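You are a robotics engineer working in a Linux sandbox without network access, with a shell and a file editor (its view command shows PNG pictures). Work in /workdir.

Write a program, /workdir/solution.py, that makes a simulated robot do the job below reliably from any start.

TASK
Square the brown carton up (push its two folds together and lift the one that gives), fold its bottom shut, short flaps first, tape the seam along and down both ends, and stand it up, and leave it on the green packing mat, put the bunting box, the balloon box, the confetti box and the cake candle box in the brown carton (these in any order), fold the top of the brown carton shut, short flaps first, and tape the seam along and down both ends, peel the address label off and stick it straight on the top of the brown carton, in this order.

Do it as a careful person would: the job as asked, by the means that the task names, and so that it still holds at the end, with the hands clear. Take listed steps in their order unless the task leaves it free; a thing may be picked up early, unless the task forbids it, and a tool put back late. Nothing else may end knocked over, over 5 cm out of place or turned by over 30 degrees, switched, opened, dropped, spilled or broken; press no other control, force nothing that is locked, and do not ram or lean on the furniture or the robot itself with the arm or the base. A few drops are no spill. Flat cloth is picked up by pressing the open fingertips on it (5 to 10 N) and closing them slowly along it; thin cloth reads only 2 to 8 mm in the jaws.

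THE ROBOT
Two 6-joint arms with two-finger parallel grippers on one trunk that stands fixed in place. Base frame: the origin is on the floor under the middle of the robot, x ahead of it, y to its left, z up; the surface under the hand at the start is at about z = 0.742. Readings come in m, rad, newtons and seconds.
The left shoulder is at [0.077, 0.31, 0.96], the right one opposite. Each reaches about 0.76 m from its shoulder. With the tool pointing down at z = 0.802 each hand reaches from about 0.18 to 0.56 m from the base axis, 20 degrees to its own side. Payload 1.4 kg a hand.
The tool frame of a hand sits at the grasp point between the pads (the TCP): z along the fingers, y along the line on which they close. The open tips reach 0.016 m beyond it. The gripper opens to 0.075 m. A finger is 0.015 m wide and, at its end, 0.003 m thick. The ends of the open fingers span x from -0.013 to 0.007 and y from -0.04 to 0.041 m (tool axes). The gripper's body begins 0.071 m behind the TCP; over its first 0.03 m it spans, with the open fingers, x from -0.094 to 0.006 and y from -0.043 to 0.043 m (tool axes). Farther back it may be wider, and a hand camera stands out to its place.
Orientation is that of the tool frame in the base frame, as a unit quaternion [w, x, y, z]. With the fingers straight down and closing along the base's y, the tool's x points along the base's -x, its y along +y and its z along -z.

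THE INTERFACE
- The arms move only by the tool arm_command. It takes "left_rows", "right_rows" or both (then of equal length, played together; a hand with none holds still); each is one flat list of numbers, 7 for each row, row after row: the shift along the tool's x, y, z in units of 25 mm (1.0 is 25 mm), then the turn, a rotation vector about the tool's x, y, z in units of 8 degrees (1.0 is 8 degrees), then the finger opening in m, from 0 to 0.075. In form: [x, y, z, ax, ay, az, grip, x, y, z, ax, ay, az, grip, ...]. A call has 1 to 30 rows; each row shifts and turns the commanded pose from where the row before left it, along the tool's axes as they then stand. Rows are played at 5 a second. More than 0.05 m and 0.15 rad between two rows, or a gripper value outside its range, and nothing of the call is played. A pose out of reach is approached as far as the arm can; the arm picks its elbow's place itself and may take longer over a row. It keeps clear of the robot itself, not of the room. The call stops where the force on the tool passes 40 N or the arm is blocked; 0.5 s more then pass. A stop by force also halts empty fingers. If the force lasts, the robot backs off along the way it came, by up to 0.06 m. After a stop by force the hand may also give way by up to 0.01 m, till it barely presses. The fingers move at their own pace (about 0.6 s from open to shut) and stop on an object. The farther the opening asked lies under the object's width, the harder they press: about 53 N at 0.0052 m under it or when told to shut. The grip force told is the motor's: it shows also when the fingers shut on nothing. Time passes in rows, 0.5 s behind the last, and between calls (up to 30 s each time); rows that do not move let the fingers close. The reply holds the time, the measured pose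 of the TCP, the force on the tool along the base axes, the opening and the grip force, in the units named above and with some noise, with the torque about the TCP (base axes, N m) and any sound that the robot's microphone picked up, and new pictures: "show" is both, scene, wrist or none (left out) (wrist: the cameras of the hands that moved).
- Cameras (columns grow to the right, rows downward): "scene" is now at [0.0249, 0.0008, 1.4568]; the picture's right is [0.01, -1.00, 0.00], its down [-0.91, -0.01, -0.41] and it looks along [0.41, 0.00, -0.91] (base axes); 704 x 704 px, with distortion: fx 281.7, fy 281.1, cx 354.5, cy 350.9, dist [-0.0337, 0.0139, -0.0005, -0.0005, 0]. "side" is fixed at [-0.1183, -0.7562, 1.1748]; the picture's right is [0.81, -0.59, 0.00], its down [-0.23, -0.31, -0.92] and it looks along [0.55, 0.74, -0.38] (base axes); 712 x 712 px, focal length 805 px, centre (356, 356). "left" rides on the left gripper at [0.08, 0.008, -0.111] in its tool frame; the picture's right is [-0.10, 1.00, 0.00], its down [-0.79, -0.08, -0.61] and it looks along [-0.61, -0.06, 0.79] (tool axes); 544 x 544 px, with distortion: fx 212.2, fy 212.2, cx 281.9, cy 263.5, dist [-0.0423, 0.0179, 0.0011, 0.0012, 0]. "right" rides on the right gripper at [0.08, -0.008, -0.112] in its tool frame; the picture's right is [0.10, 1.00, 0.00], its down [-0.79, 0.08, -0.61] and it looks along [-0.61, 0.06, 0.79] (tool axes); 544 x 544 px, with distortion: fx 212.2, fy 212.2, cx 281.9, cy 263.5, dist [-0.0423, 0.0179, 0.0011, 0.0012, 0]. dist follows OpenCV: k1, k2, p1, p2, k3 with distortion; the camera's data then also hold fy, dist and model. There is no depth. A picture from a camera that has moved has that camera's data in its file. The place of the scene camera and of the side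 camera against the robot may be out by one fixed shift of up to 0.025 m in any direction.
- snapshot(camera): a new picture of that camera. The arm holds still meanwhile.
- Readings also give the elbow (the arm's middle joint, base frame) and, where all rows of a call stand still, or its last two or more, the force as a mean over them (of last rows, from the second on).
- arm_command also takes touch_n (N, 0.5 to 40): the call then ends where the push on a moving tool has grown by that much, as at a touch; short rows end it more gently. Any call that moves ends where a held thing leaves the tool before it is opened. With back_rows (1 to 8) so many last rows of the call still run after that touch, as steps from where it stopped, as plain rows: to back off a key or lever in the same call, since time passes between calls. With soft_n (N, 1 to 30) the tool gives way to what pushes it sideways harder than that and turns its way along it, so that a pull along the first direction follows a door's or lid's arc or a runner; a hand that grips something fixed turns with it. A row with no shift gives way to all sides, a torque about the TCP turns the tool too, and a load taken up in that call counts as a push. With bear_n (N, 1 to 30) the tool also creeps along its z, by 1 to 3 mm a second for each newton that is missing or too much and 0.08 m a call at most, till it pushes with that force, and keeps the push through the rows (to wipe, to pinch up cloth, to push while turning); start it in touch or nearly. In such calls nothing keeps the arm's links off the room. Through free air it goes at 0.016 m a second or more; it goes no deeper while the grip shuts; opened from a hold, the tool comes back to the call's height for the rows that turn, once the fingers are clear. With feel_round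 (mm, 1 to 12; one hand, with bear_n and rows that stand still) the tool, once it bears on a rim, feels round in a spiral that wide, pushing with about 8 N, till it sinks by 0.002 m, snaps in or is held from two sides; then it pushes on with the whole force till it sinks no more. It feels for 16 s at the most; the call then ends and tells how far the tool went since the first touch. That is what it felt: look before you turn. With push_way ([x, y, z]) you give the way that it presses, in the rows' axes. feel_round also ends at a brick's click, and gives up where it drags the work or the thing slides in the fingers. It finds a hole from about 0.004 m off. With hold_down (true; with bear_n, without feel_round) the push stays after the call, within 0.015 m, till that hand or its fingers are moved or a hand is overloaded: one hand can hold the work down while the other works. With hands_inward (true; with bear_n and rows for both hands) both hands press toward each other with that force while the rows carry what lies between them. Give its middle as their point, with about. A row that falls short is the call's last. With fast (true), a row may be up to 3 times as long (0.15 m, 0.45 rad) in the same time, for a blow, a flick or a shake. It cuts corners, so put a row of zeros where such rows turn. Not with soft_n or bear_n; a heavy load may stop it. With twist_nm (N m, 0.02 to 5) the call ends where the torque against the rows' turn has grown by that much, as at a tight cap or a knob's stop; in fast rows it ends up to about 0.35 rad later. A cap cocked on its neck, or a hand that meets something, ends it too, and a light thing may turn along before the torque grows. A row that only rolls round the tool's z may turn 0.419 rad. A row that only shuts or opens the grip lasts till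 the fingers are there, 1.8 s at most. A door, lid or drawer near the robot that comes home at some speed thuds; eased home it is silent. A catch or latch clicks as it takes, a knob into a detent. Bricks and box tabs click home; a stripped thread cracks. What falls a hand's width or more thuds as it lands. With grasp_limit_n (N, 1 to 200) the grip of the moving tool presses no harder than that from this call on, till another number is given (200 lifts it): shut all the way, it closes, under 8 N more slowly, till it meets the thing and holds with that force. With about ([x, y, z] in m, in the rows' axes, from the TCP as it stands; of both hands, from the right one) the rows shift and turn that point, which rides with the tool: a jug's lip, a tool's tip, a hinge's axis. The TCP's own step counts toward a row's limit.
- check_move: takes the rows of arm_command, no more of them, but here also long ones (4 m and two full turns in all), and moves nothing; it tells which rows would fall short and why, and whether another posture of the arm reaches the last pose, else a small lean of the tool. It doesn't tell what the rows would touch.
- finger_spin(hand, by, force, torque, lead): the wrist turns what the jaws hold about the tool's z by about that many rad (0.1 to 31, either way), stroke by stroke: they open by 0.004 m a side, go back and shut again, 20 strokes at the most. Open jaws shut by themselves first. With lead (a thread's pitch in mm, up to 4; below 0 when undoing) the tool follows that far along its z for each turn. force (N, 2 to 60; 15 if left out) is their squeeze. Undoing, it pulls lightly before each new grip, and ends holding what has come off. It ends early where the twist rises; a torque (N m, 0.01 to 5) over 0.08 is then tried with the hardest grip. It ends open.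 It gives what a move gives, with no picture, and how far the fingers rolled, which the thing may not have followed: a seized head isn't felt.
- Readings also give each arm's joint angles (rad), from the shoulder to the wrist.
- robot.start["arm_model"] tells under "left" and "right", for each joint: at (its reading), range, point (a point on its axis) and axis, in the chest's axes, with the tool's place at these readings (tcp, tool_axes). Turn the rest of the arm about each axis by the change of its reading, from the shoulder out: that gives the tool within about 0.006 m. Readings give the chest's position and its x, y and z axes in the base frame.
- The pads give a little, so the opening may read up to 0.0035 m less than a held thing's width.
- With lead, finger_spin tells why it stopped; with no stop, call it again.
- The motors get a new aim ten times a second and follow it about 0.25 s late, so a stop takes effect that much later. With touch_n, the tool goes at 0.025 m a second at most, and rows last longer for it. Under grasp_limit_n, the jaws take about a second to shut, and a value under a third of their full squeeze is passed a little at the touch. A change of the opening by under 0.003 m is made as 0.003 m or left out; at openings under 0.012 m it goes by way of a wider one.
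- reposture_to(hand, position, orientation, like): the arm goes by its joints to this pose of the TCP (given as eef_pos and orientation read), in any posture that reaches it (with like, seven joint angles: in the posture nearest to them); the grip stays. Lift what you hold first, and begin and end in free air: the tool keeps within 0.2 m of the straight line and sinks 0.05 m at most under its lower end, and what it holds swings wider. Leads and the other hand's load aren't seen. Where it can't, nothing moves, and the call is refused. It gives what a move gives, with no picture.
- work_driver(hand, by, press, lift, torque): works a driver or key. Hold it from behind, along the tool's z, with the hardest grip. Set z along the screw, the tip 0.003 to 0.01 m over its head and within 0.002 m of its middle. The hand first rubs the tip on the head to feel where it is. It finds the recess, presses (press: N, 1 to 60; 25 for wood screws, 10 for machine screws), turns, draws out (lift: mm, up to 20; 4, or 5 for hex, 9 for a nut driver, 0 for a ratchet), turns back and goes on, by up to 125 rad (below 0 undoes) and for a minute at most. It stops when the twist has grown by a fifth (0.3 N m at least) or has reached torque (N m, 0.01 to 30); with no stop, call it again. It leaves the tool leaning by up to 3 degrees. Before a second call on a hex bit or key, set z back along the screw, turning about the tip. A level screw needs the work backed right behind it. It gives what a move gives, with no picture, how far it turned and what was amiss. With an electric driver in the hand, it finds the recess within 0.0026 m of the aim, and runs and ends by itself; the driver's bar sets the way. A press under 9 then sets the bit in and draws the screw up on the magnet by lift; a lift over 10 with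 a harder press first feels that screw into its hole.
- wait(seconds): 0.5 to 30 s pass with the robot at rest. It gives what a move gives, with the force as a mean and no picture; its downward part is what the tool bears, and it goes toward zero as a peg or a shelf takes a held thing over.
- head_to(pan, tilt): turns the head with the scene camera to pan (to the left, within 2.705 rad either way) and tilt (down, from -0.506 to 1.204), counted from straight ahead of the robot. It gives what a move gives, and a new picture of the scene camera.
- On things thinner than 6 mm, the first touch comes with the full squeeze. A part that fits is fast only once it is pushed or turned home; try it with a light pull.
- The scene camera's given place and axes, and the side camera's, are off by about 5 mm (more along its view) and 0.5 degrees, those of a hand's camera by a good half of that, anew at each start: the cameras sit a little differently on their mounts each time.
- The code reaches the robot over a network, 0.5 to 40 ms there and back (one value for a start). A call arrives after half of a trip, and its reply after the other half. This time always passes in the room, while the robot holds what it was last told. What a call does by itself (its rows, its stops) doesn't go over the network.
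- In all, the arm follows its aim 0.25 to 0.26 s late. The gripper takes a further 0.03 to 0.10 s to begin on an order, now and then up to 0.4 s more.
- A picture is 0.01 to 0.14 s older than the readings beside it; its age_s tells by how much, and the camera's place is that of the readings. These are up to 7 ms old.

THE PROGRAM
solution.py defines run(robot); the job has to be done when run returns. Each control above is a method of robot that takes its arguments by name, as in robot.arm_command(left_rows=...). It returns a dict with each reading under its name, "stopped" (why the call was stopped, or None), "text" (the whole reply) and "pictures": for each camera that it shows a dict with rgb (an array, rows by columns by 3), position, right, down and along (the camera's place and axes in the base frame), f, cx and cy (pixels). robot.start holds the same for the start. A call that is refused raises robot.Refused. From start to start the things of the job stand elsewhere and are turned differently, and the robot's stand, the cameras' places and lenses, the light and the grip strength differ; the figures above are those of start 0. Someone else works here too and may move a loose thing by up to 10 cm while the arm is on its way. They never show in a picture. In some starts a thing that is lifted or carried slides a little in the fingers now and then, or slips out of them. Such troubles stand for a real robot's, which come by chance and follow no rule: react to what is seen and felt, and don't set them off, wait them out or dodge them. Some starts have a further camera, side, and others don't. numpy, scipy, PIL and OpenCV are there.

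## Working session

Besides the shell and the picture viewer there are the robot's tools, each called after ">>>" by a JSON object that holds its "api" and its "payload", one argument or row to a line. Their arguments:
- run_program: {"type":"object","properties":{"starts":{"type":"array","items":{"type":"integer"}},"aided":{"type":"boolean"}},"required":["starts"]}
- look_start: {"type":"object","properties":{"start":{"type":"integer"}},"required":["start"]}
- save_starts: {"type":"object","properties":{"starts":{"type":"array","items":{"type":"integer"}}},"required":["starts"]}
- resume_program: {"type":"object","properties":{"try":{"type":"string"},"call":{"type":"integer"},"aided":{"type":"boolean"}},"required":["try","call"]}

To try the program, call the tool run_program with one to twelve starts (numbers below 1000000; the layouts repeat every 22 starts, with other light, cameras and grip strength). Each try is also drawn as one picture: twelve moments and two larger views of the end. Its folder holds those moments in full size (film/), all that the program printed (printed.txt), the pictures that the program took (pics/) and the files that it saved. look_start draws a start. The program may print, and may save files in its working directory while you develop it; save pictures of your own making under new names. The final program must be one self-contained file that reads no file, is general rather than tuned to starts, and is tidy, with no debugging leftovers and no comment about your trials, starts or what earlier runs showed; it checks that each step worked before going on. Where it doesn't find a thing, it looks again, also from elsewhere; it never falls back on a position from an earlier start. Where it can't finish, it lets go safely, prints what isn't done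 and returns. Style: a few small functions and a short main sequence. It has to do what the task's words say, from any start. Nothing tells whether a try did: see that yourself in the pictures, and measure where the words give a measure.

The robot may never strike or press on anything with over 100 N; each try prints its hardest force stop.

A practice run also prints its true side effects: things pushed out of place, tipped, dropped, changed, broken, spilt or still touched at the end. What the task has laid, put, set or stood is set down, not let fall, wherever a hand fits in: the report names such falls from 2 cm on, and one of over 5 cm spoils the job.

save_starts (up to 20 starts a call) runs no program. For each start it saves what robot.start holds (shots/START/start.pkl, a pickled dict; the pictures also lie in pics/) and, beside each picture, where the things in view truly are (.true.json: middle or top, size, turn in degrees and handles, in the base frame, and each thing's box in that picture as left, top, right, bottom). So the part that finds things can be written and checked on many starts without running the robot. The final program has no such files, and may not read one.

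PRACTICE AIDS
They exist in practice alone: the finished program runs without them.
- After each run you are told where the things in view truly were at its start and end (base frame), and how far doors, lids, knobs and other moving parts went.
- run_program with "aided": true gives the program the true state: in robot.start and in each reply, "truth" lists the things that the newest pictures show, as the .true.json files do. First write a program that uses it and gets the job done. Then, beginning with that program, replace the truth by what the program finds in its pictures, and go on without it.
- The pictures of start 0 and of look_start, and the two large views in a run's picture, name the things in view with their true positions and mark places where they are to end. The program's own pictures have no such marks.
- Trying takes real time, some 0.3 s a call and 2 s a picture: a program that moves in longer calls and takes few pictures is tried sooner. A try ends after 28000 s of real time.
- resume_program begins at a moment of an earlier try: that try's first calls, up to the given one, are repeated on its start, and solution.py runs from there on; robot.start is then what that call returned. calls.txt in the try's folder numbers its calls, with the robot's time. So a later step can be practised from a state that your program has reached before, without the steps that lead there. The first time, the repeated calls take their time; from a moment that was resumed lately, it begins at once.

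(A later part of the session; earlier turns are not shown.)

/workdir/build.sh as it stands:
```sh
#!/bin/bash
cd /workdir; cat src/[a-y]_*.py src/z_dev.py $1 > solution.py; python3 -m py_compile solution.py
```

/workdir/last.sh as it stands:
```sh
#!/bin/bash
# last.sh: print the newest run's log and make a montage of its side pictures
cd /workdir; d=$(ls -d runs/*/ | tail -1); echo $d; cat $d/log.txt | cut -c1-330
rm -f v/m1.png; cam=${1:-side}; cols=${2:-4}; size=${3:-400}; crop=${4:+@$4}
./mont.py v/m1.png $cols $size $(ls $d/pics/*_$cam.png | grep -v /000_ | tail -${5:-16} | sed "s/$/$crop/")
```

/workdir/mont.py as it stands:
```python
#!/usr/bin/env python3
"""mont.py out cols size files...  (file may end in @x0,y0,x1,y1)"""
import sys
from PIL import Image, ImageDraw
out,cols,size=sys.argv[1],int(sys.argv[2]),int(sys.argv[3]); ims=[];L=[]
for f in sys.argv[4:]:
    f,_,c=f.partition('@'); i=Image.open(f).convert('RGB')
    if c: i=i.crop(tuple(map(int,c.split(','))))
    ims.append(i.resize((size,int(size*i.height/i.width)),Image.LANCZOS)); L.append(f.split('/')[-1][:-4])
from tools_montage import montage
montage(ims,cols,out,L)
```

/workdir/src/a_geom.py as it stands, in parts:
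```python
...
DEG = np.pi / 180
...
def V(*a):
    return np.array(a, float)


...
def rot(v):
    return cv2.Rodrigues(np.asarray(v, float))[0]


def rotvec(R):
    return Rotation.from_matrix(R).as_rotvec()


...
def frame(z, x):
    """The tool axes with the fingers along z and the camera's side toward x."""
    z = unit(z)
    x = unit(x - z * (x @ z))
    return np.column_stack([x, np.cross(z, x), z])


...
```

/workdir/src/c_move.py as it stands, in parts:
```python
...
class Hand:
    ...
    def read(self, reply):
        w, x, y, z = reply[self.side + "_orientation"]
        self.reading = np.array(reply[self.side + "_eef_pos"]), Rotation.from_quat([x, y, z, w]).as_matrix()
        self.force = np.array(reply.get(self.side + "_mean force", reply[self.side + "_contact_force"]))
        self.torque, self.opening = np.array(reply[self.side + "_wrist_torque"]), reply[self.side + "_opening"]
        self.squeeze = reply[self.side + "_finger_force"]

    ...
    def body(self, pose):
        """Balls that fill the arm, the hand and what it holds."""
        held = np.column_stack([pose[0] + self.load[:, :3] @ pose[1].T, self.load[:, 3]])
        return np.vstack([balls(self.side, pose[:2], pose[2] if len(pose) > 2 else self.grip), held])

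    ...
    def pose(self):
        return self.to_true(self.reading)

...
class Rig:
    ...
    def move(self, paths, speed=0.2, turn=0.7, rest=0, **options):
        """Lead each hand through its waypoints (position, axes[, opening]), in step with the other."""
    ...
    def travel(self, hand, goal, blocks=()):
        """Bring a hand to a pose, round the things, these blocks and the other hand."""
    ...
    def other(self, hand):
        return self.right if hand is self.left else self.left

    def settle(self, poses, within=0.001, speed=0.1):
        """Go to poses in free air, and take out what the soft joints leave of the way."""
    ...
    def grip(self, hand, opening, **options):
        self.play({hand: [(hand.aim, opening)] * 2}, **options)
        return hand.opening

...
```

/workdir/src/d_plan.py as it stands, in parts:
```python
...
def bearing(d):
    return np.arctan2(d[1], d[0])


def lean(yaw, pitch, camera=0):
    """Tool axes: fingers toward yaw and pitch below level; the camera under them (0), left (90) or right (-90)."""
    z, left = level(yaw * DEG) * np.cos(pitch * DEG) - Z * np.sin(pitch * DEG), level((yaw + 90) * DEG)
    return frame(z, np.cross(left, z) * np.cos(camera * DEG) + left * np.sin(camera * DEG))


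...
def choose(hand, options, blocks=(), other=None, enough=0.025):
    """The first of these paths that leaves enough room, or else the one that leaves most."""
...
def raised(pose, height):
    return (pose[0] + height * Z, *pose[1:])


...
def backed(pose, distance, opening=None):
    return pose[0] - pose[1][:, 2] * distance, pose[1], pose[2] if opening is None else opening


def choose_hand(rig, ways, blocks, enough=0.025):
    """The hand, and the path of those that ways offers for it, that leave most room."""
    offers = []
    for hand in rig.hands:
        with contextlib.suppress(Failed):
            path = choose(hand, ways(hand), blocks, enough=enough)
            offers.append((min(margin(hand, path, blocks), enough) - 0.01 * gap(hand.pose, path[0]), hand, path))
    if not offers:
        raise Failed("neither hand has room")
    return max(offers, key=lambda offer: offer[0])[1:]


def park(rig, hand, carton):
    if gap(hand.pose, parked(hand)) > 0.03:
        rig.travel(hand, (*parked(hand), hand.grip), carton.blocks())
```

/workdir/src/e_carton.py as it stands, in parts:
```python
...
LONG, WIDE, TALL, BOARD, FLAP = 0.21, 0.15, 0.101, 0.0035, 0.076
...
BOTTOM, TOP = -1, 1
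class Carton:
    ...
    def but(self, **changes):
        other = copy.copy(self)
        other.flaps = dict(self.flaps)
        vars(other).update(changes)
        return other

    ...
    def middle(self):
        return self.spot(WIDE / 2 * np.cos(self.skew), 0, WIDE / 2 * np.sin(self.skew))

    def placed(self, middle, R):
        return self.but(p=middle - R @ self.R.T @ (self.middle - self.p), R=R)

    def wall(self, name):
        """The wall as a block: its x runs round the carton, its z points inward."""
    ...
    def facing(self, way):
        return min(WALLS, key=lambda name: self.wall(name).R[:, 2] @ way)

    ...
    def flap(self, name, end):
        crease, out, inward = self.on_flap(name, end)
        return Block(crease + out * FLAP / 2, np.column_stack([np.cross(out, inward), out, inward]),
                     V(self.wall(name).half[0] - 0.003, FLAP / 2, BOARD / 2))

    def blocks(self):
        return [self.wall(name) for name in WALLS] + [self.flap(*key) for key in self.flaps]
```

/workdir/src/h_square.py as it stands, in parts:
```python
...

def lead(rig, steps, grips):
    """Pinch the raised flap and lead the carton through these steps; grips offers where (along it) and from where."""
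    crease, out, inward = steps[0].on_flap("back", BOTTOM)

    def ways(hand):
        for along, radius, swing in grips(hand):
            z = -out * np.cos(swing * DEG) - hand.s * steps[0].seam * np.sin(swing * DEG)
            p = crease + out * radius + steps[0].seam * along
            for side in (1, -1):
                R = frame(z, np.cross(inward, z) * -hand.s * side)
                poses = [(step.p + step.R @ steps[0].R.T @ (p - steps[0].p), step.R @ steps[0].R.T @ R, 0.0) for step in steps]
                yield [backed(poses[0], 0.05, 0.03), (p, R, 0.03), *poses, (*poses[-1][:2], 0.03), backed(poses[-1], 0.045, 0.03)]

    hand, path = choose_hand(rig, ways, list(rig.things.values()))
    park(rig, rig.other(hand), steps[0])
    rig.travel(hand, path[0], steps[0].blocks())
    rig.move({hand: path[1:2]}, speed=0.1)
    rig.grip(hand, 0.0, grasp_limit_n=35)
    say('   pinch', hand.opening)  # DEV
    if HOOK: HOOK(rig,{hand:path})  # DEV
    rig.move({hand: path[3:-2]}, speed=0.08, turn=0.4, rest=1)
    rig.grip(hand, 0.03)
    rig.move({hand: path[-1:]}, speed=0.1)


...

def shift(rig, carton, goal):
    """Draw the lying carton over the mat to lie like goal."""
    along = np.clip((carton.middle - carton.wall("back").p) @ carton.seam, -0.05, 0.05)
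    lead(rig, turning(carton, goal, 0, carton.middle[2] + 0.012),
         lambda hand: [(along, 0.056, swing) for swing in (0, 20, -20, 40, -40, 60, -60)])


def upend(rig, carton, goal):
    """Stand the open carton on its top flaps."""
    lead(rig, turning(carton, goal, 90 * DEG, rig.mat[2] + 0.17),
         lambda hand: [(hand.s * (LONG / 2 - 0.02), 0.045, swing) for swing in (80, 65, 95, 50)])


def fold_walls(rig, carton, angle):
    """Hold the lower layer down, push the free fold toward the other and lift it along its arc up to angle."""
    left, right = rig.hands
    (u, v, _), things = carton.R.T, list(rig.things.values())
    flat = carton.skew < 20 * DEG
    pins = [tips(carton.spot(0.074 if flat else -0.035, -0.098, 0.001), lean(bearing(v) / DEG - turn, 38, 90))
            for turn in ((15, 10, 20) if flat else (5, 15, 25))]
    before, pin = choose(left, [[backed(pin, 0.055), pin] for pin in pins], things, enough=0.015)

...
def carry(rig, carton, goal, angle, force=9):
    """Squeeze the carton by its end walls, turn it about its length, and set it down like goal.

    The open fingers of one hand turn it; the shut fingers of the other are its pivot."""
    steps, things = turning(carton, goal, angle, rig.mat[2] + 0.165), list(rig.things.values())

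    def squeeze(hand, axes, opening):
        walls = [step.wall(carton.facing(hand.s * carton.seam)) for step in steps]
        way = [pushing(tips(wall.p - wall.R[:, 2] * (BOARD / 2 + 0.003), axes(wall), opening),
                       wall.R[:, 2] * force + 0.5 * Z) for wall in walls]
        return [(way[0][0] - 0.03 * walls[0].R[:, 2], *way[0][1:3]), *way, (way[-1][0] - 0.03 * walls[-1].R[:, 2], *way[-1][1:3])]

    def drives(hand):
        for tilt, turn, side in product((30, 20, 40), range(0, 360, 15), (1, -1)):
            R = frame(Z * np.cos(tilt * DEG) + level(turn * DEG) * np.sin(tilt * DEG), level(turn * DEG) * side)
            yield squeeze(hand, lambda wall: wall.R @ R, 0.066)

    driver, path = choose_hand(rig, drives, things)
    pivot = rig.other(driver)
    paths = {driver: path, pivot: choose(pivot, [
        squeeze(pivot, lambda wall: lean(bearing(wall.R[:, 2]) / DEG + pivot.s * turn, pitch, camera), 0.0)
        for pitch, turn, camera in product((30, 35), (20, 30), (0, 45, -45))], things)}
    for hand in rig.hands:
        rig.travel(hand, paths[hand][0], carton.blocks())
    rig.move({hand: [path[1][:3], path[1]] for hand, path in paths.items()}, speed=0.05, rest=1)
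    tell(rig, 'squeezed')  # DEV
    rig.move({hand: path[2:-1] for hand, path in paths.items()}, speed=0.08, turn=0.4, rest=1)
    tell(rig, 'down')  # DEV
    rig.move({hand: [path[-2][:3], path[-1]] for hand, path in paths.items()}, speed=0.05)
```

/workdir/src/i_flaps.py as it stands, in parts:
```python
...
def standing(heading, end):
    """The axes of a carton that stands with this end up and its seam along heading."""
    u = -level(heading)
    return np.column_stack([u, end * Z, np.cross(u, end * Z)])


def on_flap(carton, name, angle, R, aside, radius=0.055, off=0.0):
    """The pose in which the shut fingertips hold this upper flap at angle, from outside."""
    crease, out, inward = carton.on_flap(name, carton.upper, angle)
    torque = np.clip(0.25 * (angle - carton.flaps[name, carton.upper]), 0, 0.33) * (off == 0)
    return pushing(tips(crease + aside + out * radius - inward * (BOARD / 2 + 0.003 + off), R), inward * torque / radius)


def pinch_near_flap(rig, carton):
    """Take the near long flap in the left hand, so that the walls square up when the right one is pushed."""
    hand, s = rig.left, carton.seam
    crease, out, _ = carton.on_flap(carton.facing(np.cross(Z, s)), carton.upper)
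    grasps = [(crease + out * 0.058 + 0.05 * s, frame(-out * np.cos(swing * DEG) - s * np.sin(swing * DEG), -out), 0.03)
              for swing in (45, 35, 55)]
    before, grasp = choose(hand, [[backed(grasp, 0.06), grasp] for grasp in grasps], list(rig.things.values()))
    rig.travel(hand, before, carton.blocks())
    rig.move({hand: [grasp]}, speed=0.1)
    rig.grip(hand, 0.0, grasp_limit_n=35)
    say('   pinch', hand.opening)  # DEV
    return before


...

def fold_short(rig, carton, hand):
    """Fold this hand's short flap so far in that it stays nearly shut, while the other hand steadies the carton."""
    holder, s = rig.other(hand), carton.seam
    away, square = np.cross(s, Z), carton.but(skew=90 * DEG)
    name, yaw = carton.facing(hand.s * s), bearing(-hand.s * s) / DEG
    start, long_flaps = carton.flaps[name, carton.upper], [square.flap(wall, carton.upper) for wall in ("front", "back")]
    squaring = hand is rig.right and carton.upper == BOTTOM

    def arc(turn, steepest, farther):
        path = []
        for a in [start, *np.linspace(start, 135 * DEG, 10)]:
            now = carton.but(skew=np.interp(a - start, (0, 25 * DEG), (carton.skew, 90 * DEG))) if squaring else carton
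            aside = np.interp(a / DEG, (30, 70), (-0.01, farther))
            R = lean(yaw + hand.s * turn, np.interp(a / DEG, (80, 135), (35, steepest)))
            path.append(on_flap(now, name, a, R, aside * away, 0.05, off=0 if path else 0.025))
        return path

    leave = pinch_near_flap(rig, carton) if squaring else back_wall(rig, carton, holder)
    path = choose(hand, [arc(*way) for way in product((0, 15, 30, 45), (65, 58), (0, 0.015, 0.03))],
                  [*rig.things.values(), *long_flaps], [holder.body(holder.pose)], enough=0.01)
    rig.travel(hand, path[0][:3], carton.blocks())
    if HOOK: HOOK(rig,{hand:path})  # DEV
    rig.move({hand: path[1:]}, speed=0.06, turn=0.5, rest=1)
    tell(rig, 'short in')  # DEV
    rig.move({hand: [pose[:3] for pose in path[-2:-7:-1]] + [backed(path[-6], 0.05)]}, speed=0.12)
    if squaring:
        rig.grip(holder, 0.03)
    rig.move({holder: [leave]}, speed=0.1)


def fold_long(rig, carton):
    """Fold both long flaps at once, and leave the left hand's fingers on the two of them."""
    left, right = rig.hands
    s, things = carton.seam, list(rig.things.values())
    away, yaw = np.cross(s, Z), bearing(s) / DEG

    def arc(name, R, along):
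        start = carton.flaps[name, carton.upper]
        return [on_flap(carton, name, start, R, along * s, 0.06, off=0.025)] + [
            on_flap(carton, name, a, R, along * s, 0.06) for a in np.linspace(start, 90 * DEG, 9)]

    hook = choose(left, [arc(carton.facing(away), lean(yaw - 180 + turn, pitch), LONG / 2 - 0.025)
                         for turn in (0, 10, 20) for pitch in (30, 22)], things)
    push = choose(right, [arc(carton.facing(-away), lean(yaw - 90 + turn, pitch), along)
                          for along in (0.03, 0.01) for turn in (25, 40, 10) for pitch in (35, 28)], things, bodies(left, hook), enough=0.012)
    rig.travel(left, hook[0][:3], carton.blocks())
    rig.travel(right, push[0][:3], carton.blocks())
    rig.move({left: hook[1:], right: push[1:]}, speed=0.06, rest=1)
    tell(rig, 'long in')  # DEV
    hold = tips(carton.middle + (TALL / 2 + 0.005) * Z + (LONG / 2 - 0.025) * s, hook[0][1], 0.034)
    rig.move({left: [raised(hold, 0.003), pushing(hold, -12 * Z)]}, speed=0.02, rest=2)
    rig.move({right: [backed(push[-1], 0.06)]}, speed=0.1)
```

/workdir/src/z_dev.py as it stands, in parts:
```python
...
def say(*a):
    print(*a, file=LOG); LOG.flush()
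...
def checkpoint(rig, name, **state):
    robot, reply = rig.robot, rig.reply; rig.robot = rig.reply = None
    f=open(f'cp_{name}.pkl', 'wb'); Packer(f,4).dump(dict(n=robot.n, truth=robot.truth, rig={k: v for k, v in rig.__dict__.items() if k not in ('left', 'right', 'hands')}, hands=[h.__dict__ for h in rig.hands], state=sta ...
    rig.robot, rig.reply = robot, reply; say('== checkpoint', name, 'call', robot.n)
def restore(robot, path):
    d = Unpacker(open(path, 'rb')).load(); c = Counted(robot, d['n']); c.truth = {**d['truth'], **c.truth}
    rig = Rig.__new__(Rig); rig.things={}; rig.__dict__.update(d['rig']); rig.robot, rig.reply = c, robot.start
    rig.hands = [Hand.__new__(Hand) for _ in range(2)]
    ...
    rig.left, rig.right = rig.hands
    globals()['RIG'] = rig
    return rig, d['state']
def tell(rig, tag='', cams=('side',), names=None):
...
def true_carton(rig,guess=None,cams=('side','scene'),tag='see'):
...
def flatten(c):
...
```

>>> {"api": "resume_program", "payload": {
  "try": "041_start7",
  "call": 91,
  "aided": true
}}

```text
start 7: the program ran to its end; ended at 215 s after 40 calls; force stops 0; side effects: post carton back bottom is still touched; post carton front bottom is still touched; post carton left bottom is still touched; picture: runs/042_start7/film.png
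truly, at the start (base frame, m): brown carton middle [0.454, 0.11, 0.744], turned -88.0 degrees; green packing mat top [0.435, 0.05, 0.742], turned -90.0 degrees; bunting box middle [0.458, 0.515, 0.755], turned 44.0 degrees; brown carton inside top [0.41, 0.109, 0.82], turned -88.0 degrees; balloon box middle [0.323, -0.36, 0.758], turned -169.0 degrees; confetti box middle [0.325, -0.263, 0.757], turned -109.0 degrees; cake candle box middle [0.379, 0.318, 0.751], turned 25.0 degrees; address label middle [0.562, 0.345, 0.816], turned -98.0 degrees; brown carton back bottom flap middle [0.37, -0.042, 0.753], turned to 0.0 degrees (shut 90.0, open 0.0); brown carton left bottom flap middle [0.369, 0.138, 0.75], turned to 0.0 degrees (shut 90.0, open 0.0); brown carton right bottom flap middle [0.374, -0.072, 0.746], turned to -0.0 degrees (shut 90.0, open 0.0); brown carton front bottom flap middle [0.366, 0.107, 0.744], turned to 0.0 degrees (shut 90.0, open 0.0); brown carton left wall middle [0.454, 0.14, 0.75], turned to 2.0 degrees (shut 90.0, open 0.0); brown carton back wall middle [0.459, -0.04, 0.753], turned to 178.0 degrees (shut 90.0, open 0.0); brown carton left top flap middle [0.539, 0.142, 0.75], turned to 0.0 degrees (shut 90.0, open 0.0); label feeder middle [0.588, 0.341, 0.777], turned -98.0 degrees
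truly, at the end (base frame, m): brown carton middle [0.334, -0.004, 0.875], turned 29.0 degrees; green packing mat top [0.435, 0.05, 0.742], turned -90.0 degrees; bunting box middle [0.458, 0.515, 0.755], turned 44.0 degrees; brown carton inside top [0.293, 0.066, 0.911], turned 29.0 degrees; balloon box middle [0.323, -0.36, 0.758], turned -169.0 degrees; confetti box middle [0.325, -0.263, 0.757], turned -109.0 degrees; cake candle box middle [0.379, 0.318, 0.751], turned 25.0 degrees; address label middle [0.562, 0.345, 0.816], turned -98.0 degrees; brown carton front bottom flap middle [0.327, 0.001, 0.964], turned to -2.8 degrees (shut 90.0, open 0.0); brown carton left bottom flap middle [0.275, 0.016, 0.954], turned to 4.7 degrees (shut 90.0, open 0.0); brown carton back bottom flap middle [0.391, 0.158, 0.94], turned to -56.0 degrees (shut 90.0, open 0.0); brown carton left wall middle [0.28, 0.011, 0.869], turned to 28.6 degrees (shut 90.0, open 0.0); brown carton back wall middle [0.413, 0.125, 0.872], turned to 151.4 degrees (shut 90.0, open 0.0); brown carton right bottom flap middle [0.459, 0.117, 0.962], turned to 1.0 degrees (shut 90.0, open 0.0); brown carton right wall middle [0.467, 0.11, 0.878], turned to 28.6 degrees (shut 90.0, open 0.0); brown carton front top flap middle [0.341, -0.01, 0.787], turned to 1.2 degrees (shut 90.0, open 0.0)
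truly, parts that move: brown carton back bottom flap turns from 90 (shut) to 0 (open) degrees: 0 at the start, -56.1 to 0 on the way, -56 at the end; brown carton left bottom flap turns from 90 (shut) to 0 (open) degrees: 0 at the start, 0 to 25.9 on the way, 4.7 at the end; brown carton right bottom flap turns from 90 (shut) to 0 (open) degrees: -0 at the start, -0 to 11.6 on the way, 1 at the end; brown carton front bottom flap turns from 90 (shut) to 0 (open) degrees: 0 at the start, -13 to 1 on the way, -2.8 at the end; brown carton left wall turns from 90 (shut) to 0 (open) degrees: 2 at the start, 2 to 121.8 on the way, 28.6 at the end; brown carton back wall turns from 90 (shut) to 0 (open) degrees: 178 at the start, 58.2 to 178 on the way, 151.4 at the end; brown carton left top flap turns from 90 (shut) to 0 (open) degrees: 0 at the start, -1.8 to 0 on the way, -1.4 at the end; brown carton right wall turns from 90 (shut) to 0 (open) degrees: 79.1 at the start, 28.6 to 121.8 on the way, 28.6 at the end
```

```bash
cd /workdir && ./last.sh side 4 390 100,110,540,550 | head -34
```

```text
runs/042_start7/
   choose left 0.127 [ 0.217 -0.673 -0.707] [-0.217  0.673 -0.707] 
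   pinch 0.0028
   choose right 0.011 [ 0.172  0.801 -0.574] [-0.12  -0.561 -0.819] blk7/ball20@5 0.011
[97] step L [ 0.388 -0.007  0.978] [-1.  1.  1.] R [ 0.496 -0.149  0.973] [-2. -0. -1.] C [0.404, -0.055, 0.868] y-72.0 t90 bB=-30 lwall=89 rB=6 rwall=89
[99] step L [ 0.389 -0.007  0.978] [-0.  1.  1.] R [ 0.494 -0.119  0.961] [-1. -4.  0.] C [0.405, -0.054, 0.868] y-72.0 t90 bB=-30 lwall=111 rB=7 rwall=111
[101] step L [ 0.389 -0.006  0.978] [-1.  1.  1.] R [ 0.501 -0.104  0.931] [ 3. -2.  1.] C [0.405, -0.054, 0.868] y-72.0 t90 bB=-30 lwall=119 rB=4 rwall=119
[103] short in L [ 0.392 -0.005  0.978] [-2.  4.  1.] R [ 0.527 -0.115  0.907] [  1. -10.  15.] C [0.412, -0.051, 0.869] y-72.0 t90 bB=-30 fB=-4 fT=-1 lwall=119 rB=12 rwall=119
[108] see L [0.375 0.033 1.016] [-0. -1. -1.] R [ 0.493 -0.238  1.004] [ 0.  1. -1.] C [0.357, 0.019, 0.877] y-68.0 t93 bB=-30 fT=-1 lT=-1 lwall=82 rB=1 rwall=82
   choose right 0.077 [ 0.008  0.866 -0.5  ] [-0.004 -0.5   -0.866] 
   choose left 0.024 [ 0.309 -0.759 -0.574] [-0.217  0.531 -0.819] 
[113] step L [0.377 0.136 0.98 ] [-1.  1. -1.] R [ 0.47  -0.081  0.911] [ 0. -1.  0.] C [0.322, 0.008, 0.87] y-56.0 t90 bB=-30 bT=1 fB=1 lB=1 lwall=68 rB=1 rwall=68
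[115] step L [0.385 0.115 0.968] [-1. -0.  0.] R [ 0.47  -0.081  0.91 ] [-1. -0.  0.] C [0.309, -0.001, 0.868] y-48.0 t90 bB=-30 fB=1 lB=2 lwall=58 rB=1 rwall=58
[117] step L [0.39  0.107 0.942] [-1.  3.  8.] R [ 0.471 -0.081  0.91 ] [0. 1. 0.] C [0.308, -0.003, 0.868] y-47.0 t90 bB=-35 lB=3 lwall=58 rB=1 rwall=58
[119] short in L [0.392 0.093 0.92 ] [-4.  4. 36.] R [ 0.471 -0.081  0.91 ] [-0. -2.  1.] C [0.308, -0.004, 0.868] y-46.0 t90 bB=-33 fB=-13 lB=26 lwall=58 rB=1 rwall=58
[123] see L [0.353 0.213 1.008] [-0.  0. -1.] R [ 0.472 -0.117  0.928] [-1. -1. -0.] C [0.311, -0.001, 0.868] y-48.0 t90 bB=-33 fB=-2 lB=10 lwall=66 rB=1 rwall=66
== checkpoint short call 123
   choose left 0.074 [ 0.583 -0.64  -0.5  ] [-0.337  0.37  -0.866] 
   choose right 0.017 [ 0.341  0.815 -0.469] [-0.181 -0.433 -0.883] 
[127] long in L [0.347 0.077 0.935] [-2.  2.  9.] R [0.331 0.02  0.909] [ 0. -1.  0.] C [0.307, 0.047, 0.868] y-2.0 t86 bB=-29 fB=-2 fT=3 lB=3 lT=-2 lwall=10 rB=1
[131] see L [0.323 0.099 0.93 ] [-1.  2. 15.] R [ 0.325 -0.017  0.96 ] [ 1.  1. -1.] C [0.334, -0.004, 0.875] y29.0 t96 bB=-56 fB=-3 fT=1 lB=5 lwall=29 rB=1 rwall=29
== checkpoint long call 131
```

View /workdir/v/m1.png

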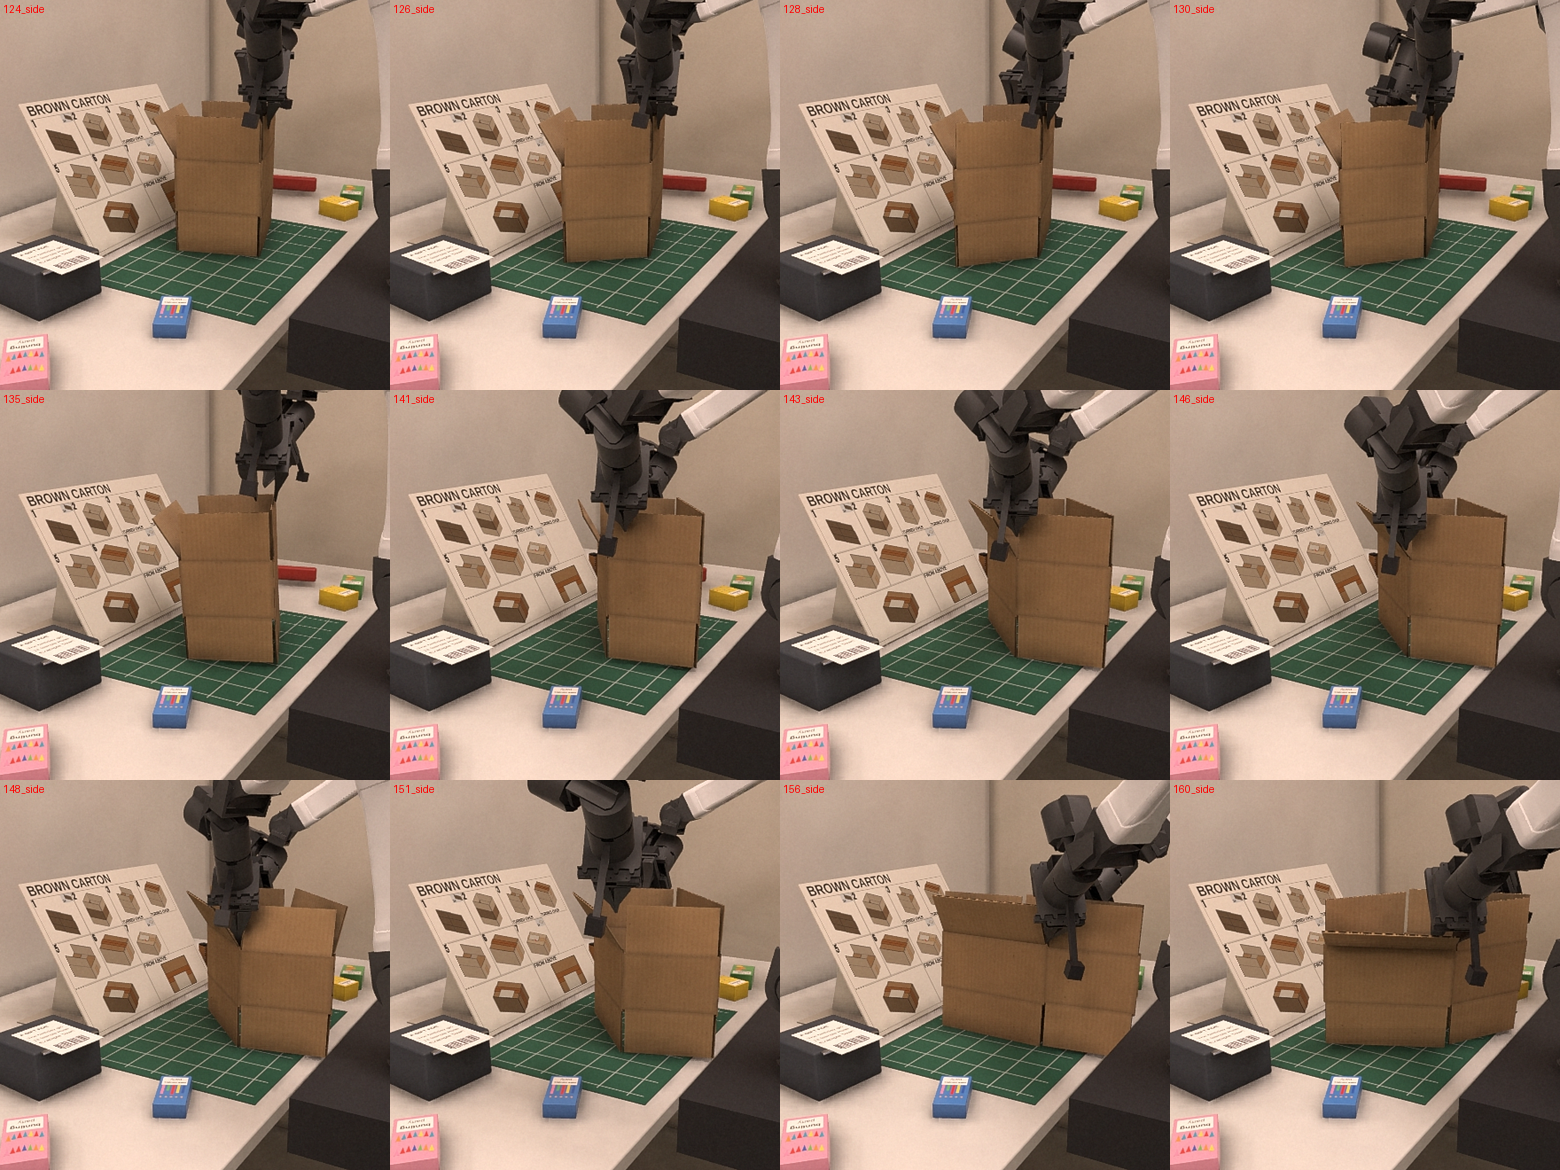

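```bash
cd /workdir && python3 - <<'EOF'
s=open('src/h_square.py').read()
i=s.index("def lead("); j=s.index("def fold_walls(")
s=s[:i]+'''def shift(rig, carton, goal):
    """Draw the lying carton over the mat, by its raised flap, to lie like goal."""
    along = np.clip((carton.middle - carton.wall("back").p) @ carton.seam, -0.05, 0.05)
    lead(rig, *take_flap(rig, turning(carton, goal, 0, carton.middle[2] + 0.012), "back", BOTTOM, rig.hands,
                         lambda hand: [(along, 0.056, swing) for swing in (0, 20, -20, 40, -40, 60, -60)]))


def upend(rig, carton, goal):
    """Stand the open carton on its top flaps."""
    lead(rig, *take_flap(rig, turning(carton, goal, 90 * DEG, rig.mat[2] + 0.17), "back", BOTTOM, rig.hands,
                         lambda hand: [(hand.s * (LONG / 2 - 0.02), 0.045, swing) for swing in (80, 65, 95, 50)]))


'''+s[j:]
open('src/h_square.py','w').write(s)
open('src/g_handle.py','w').write('''

# ---------------------------------------------------------------- handling the carton by a flap

def turning(carton, goal, angle, height):
    """The steps by which the carton is lifted, turned by angle about its length and set down like goal."""
    rest = rotvec(goal.R @ (rot(carton.seam * angle) @ carton.R).T)
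    return [carton, *[carton.placed(V(*(carton.middle + (goal.middle - carton.middle) * t)[:2], height),
                                    rot(rest * t) @ rot(carton.seam * angle * t) @ carton.R)
                      for t in np.linspace(0, 1, int(abs(angle) / 0.39) + 4)], goal]


def take_flap(rig, steps, name, end, hands, grips):
    """Pinch a long flap so that the hand can go through the steps; grips offers where along it, how far out and how slanting."""
    first = steps[0]
    crease, out, inward = first.on_flap(name, end)

    def ways(hand):
        for (along, radius, swing), side in product(grips(hand), (1, -1)):
            z = -out * np.cos(swing * DEG) - hand.s * first.seam * np.sin(swing * DEG)
            p, R = crease + out * radius + first.seam * along, frame(z, np.cross(inward, z) * side)
            poses = [(step.p + step.R @ first.R.T @ (p - first.p), step.R @ first.R.T @ R, 0.0) for step in steps]
            yield [backed(poses[0], 0.05, 0.03), (p, R, 0.03), *poses, backed(poses[-1], 0.045, 0.03)]

    hand, path = choose_hand(rig, ways, list(rig.things.values()), hands)
    park(rig, rig.other(hand), first)
    rig.travel(hand, path[0], first.blocks())
    rig.move({hand: path[1:2]}, speed=0.1)
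    rig.grip(hand, 0.0, grasp_limit_n=35)
    say('   pinch', hand.opening)  # DEV
    return hand, path[2:]


def lead(rig, hand, path):
    """Go through the path with the pinched flap, and let go."""
    rig.move({hand: path[:-1]}, speed=0.08, turn=0.4, rest=1)
    rig.grip(hand, 0.03)
    rig.move({hand: path[-1:]}, speed=0.1)


def take_near_flap(rig, steps, hands):
    carton = steps[0]
    return take_flap(rig, steps, carton.facing(np.cross(Z, carton.seam)), carton.upper, hands,
                     lambda hand: [(hand.s * 0.05, 0.058, swing) for swing in (45, 35, 55)])


def slide(rig, carton, goal):
    """Draw the standing carton to goal by its near flap."""
    lead(rig, *take_near_flap(rig, turning(carton, goal, 0, carton.middle[2] + 0.003), rig.hands))
''')
s=open('src/d_plan.py').read()
s=s.replace("def choose_hand(rig, ways, blocks, enough=0.025):","def choose_hand(rig, ways, blocks, hands, enough=0.025):").replace("    offers = []\n    for hand in rig.hands:","    offers = []\n    for hand in hands:")
open('src/d_plan.py','w').write(s)
s=open('src/h_square.py').read().replace("choose_hand(rig, drives, things)","choose_hand(rig, drives, things, rig.hands)")
open('src/h_square.py','w').write(s)
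s=open('src/i_flaps.py').read()
i=s.index("def pinch_near_flap("); j=s.index("def fold_long(")
s=s[:i]+'''def fold_short(rig, carton, hand):
    """Fold this hand's short flap so far in that it stays nearly shut, while the other hand holds the near flap.

    The push begins close to the held corner, where it can't shear the walls."""
    s, square = carton.seam, carton.but(skew=90 * DEG)
    name, yaw = carton.facing(hand.s * s), bearing(-hand.s * s) / DEG
    start, long_flaps = carton.flaps[name, carton.upper], [square.flap(wall, carton.upper) for wall in ("front", "back")]

    def arc(turn, steepest, farther):
        path = []
        for a in [start, *np.linspace(start, 135 * DEG, 12)]:
            now = carton.but(skew=np.interp(a - start, (0, 25 * DEG), (carton.skew, 90 * DEG)))
            across = now.wall(name).R[:, 0] * np.sign(now.wall(name).R[0, 0])
            R = lean(yaw + hand.s * turn, np.interp(a / DEG, (80, 135), (35, steepest)))
            path.append(on_flap(now, name, a, R, across * np.interp(a / DEG, (22, 62), (-0.052, farther)), 0.05, off=0 if path else 0.025))
        return path

    holder, hold = take_near_flap(rig, [carton], [rig.other(hand)])
    path = choose(hand, [arc(*way) for way in product((0, 15, 30, 45), (65, 58), (0, 0.015, 0.03))],
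                  [*rig.things.values(), *long_flaps], [holder.body(holder.pose)], enough=0.006)
    rig.travel(hand, path[0][:3], carton.blocks())
    rig.settle({hand: path[0][:3]}, within=0.002)
    if HOOK: HOOK(rig,{hand:path})  # DEV
    rig.move({hand: path[1:]}, speed=0.06, turn=0.5, rest=1)
    tell(rig, 'short in')  # DEV
    rig.move({hand: [pose[:3] for pose in path[-2:-7:-1]] + [backed(raised(path[-6], 0.02), 0.05)]}, speed=0.12)
    lead(rig, holder, hold)


'''+s[j:]
open('src/i_flaps.py','w').write(s)
EOF
cat > e21.py <<'EOF'
def experiment(robot):
    global HOOK
    rig,st=restore(robot,'/workdir/runs/041_start7/cp_bottomup.pkl'); L,R=rig.hands; c=st['c']; m=rig.mat
    def HOOK(rig,paths):
        for h,p in paths.items():
            for n in (1,3,5): rig.move({h:p[n:n+2]},speed=0.06,turn=0.5); tell(rig,'step')
            p[1:7]=[p[6]]
    g=c.placed(V(0.47,0.02,c.middle[2]),standing(92*DEG,BOTTOM)); slide(rig,c,g); c=flatten(true_carton(rig,g))
    checkpoint(rig,'bottomup',c=c)
    fold_short(rig,c,R); g=c.but(skew=90*DEG); g.flaps['right',-1]=80*DEG; c=flatten(true_carton(rig,g))
    if c.flaps['right',-1]<1: return
    checkpoint(rig,'one',c=c)
    fold_short(rig,c,L); g=c.but(skew=90*DEG); g.flaps['left',-1]=80*DEG; c=flatten(true_carton(rig,g))
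    if c.flaps['left',-1]<1: return
    g=c.placed(V(0.47,-0.05,c.middle[2]),standing(105*DEG,BOTTOM)); slide(rig,c,g); c=flatten(true_carton(rig,g))
    checkpoint(rig,'short',c=c)
    fold_long(rig,c); g=c.but(); g.flaps['front',-1]=g.flaps['back',-1]=90*DEG; c=flatten(true_carton(rig,g))
    checkpoint(rig,'long',c=c)
EOF
./build.sh e21.py; ./dry.py 7
```

```text
   choose left 0.072 [ 0.217 -0.673 -0.707] [-0.217  0.673 -0.707] 
   choose right -1.033 [-0.176  0.546 -0.819] [-0.252  0.78   0.574] J4@0 -1.033, J6@6 -0.976
   pinch 0.0
== checkpoint bottomup call 97
   choose left 0.068 [ 0.025 -0.707 -0.707] [-0.025  0.707 -0.707] 
   pinch 0.0
   choose right 0.016 [-0.029  0.819 -0.574] [ 0.02  -0.573 -0.819] 
== checkpoint one call 114
   choose right 0.078 [-0.025  0.707 -0.707] [ 0.025 -0.707 -0.707] 
   pinch 0.0
   choose left 0.015 [ 0.029 -0.819 -0.574] [-0.02   0.573 -0.819] 
   choose left 0.068 [ 0.025 -0.707 -0.707] [-0.025  0.707 -0.707] 
   choose right -0.976 [-0.02   0.573 -0.819] [-0.029  0.819  0.574] J6@1 -0.976, J4@8 0.007
   pinch 0.0
== checkpoint short call 139
   choose left 0.055 [ 0.224 -0.837 -0.5  ] [-0.129  0.483 -0.866] 
   choose right 0.051 [ 0.628  0.527 -0.574] [-0.439 -0.369 -0.819] 
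== checkpoint long call 145
```

>>> {"api": "resume_program", "payload": {
  "try": "041_start7",
  "call": 91,
  "aided": true
}}

```text
start 7: the program ran to its end; ended at 221 s after 50 calls; force stops 2, the hardest at 50 N; side effects: none; picture: runs/043_start7/film.png
truly, at the start (base frame, m): brown carton middle [0.454, 0.11, 0.744], turned -88.0 degrees; green packing mat top [0.435, 0.05, 0.742], turned -90.0 degrees; bunting box middle [0.458, 0.515, 0.755], turned 44.0 degrees; brown carton inside top [0.41, 0.109, 0.82], turned -88.0 degrees; balloon box middle [0.323, -0.36, 0.758], turned -169.0 degrees; confetti box middle [0.325, -0.263, 0.757], turned -109.0 degrees; cake candle box middle [0.379, 0.318, 0.751], turned 25.0 degrees; address label middle [0.562, 0.345, 0.816], turned -98.0 degrees; brown carton back bottom flap middle [0.37, -0.042, 0.753], turned to 0.0 degrees (shut 90.0, open 0.0); brown carton left bottom flap middle [0.369, 0.138, 0.75], turned to 0.0 degrees (shut 90.0, open 0.0); brown carton right bottom flap middle [0.374, -0.072, 0.746], turned to -0.0 degrees (shut 90.0, open 0.0); brown carton front bottom flap middle [0.366, 0.107, 0.744], turned to 0.0 degrees (shut 90.0, open 0.0); brown carton left wall middle [0.454, 0.14, 0.75], turned to 2.0 degrees (shut 90.0, open 0.0); brown carton back wall middle [0.459, -0.04, 0.753], turned to 178.0 degrees (shut 90.0, open 0.0); brown carton left top flap middle [0.539, 0.142, 0.75], turned to 0.0 degrees (shut 90.0, open 0.0); label feeder middle [0.588, 0.341, 0.777], turned -98.0 degrees
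truly, at the end (base frame, m): brown carton middle [0.416, 0.038, 0.868], turned -86.0 degrees; green packing mat top [0.435, 0.05, 0.742], turned -90.0 degrees; bunting box middle [0.458, 0.515, 0.755], turned 44.0 degrees; brown carton inside top [0.492, 0.043, 0.913], turned -86.0 degrees; balloon box middle [0.323, -0.36, 0.758], turned -169.0 degrees; confetti box middle [0.325, -0.263, 0.757], turned -109.0 degrees; cake candle box middle [0.379, 0.318, 0.751], turned 25.0 degrees; address label middle [0.562, 0.345, 0.816], turned -98.0 degrees; brown carton left bottom flap middle [0.482, 0.118, 0.953], turned to 2.3 degrees (shut 90.0, open 0.0); brown carton front bottom flap middle [0.415, 0.038, 0.957], turned to -1.4 degrees (shut 90.0, open 0.0); brown carton right bottom flap middle [0.502, -0.071, 0.945], turned to 39.6 degrees (shut 90.0, open 0.0); brown carton left wall middle [0.482, 0.12, 0.868], turned to 66.6 degrees (shut 90.0, open 0.0); brown carton right wall middle [0.495, -0.094, 0.868], turned to 66.7 degrees (shut 90.0, open 0.0); brown carton back bottom flap middle [0.581, -0.011, 0.951], turned to -32.5 degrees (shut 90.0, open 0.0); brown carton back wall middle [0.561, -0.012, 0.868], turned to 113.3 degrees (shut 90.0, open 0.0); brown carton left top flap middle [0.482, 0.12, 0.784], turned to -0.0 degrees (shut 90.0, open 0.0)
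truly, parts that move: brown carton back bottom flap turns from 90 (shut) to 0 (open) degrees: 0 at the start, -39.2 to 0 on the way, -32.5 at the end; brown carton left bottom flap turns from 90 (shut) to 0 (open) degrees: 0 at the start, 0 to 15 on the way, 2.3 at the end; brown carton right bottom flap turns from 90 (shut) to 0 (open) degrees: -0 at the start, -0 to 69.5 on the way, 39.6 at the end; brown carton front bottom flap turns from 90 (shut) to 0 (open) degrees: 0 at the start, -5.8 to 0 on the way, -1.4 at the end; brown carton left wall turns from 90 (shut) to 0 (open) degrees: 2 at the start, 2 to 76.3 on the way, 66.6 at the end; brown carton back wall turns from 90 (shut) to 0 (open) degrees: 178 at the start, 103.7 to 178 on the way, 113.3 at the end; brown carton left top flap turns from 90 (shut) to 0 (open) degrees: 0 at the start, 0 to 0 on the way, -0 at the end; brown carton back top flap turns from 90 (shut) to 0 (open) degrees: 0 at the start, 0 to 0 on the way, 0 at the end
```

```bash
cd /workdir && ./last.sh side 5 310 100,110,540,550 | grep -v choose | head -34
```

```text
runs/043_start7/
   pinch 0.0028
[99] see L [0.392 0.117 1.009] [-2. -0.  0.] R [ 0.201 -0.499  0.991] [-0. -1. -0.] C [0.394, 0.034, 0.868] y-88.0 t90 bB=-30 fT=1 lwall=76 rwall=76
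== checkpoint bottomup call 99
   pinch 0.0028
[107] step L [0.391 0.085 0.977] [0. 1. 1.] R [ 0.419 -0.083  0.975] [-2. -3.  0.] C [0.394, 0.036, 0.869] y-88.0 t90 bB=-30 fB=-1 fT=1 lwall=75 rB=10 rwall=75
[109] step L [0.393 0.086 0.977] [1. 3. 2.] R [ 0.428 -0.059  0.965] [-5. -4.  2.] C [0.397, 0.037, 0.868] y-87.0 t90 bB=-30 fB=-1 fT=-1 lwall=73 rB=35 rwall=73
[111] step L [0.397 0.087 0.977] [ 2.  3. -0.] R [ 0.45  -0.044  0.951] [-6. -6.  6.] C [0.403, 0.039, 0.868] y-86.0 t90 bB=-31 fB=-2 fT=-2 lwall=72 rB=63 rwall=72
   [112] stop: stopped in row 9 (right hand): the force on the tool passed its limit at 44 N (the readings are from after the stop); the commanded pose is now the me
[113] short in L [0.4   0.089 0.977] [-0.  2.  3.] R [ 0.449 -0.037  0.948] [-2. -4.  9.] C [0.406, 0.04, 0.868] y-86.0 t90 bB=-34 fB=-2 fT=-4 lwall=75 rB=68 rT=-1 rwall=75
   [114] stop: stopped in row 3 (right hand): the force on the tool passed its limit at 50 N (the readings are from after the stop); the commanded pose is now the me
[119] see L [0.402 0.12  1.007] [-1. -1. -1.] R [ 0.452 -0.034  0.947] [-3. -7. 14.] C [0.41, 0.04, 0.868] y-86.0 t90 bB=-39 fB=-1 fT=-7 lwall=76 rB=69 rT=-1 rwall=76
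== checkpoint one call 119
   pinch 0.0028
[129] step L [0.429 0.152 0.976] [2. 1. 1.] R [ 0.414 -0.011  0.965] [ 1. -1.  2.] C [0.411, 0.042, 0.868] y-86.0 t90 bB=-33 fB=-1 lB=6 lwall=69 rB=40 rwall=69
[131] step L [0.45  0.137 0.968] [-0.  2. -0.] R [ 0.414 -0.011  0.965] [ 1. -1.  0.] C [0.411, 0.042, 0.868] y-86.0 t90 bB=-33 fB=-1 lB=6 lwall=59 rB=40 rwall=59
[133] step L [0.482 0.125 0.949] [-2. -0. -0.] R [ 0.414 -0.011  0.965] [1. 0. 1.] C [0.412, 0.041, 0.868] y-86.0 t90 bB=-33 fB=-1 lB=2 lwall=58 rB=40 rwall=58
[135] short in L [0.49  0.137 0.914] [-0. 14. 26.] R [ 0.419 -0.012  0.965] [-0. -6.  3.] C [0.42, 0.038, 0.868] y-86.0 t90 bB=-33 fB=-6 fT=-5 lB=15 lwall=59 rB=40 rwall=59
[141] see L [0.481 0.16  0.992] [-0. -0.  0.] R [ 0.418 -0.041  0.995] [ 0.  0. -0.] C [0.416, 0.038, 0.868] y-86.0 t90 bB=-32 fB=-1 lB=2 lwall=67 rB=40 rwall=67
```

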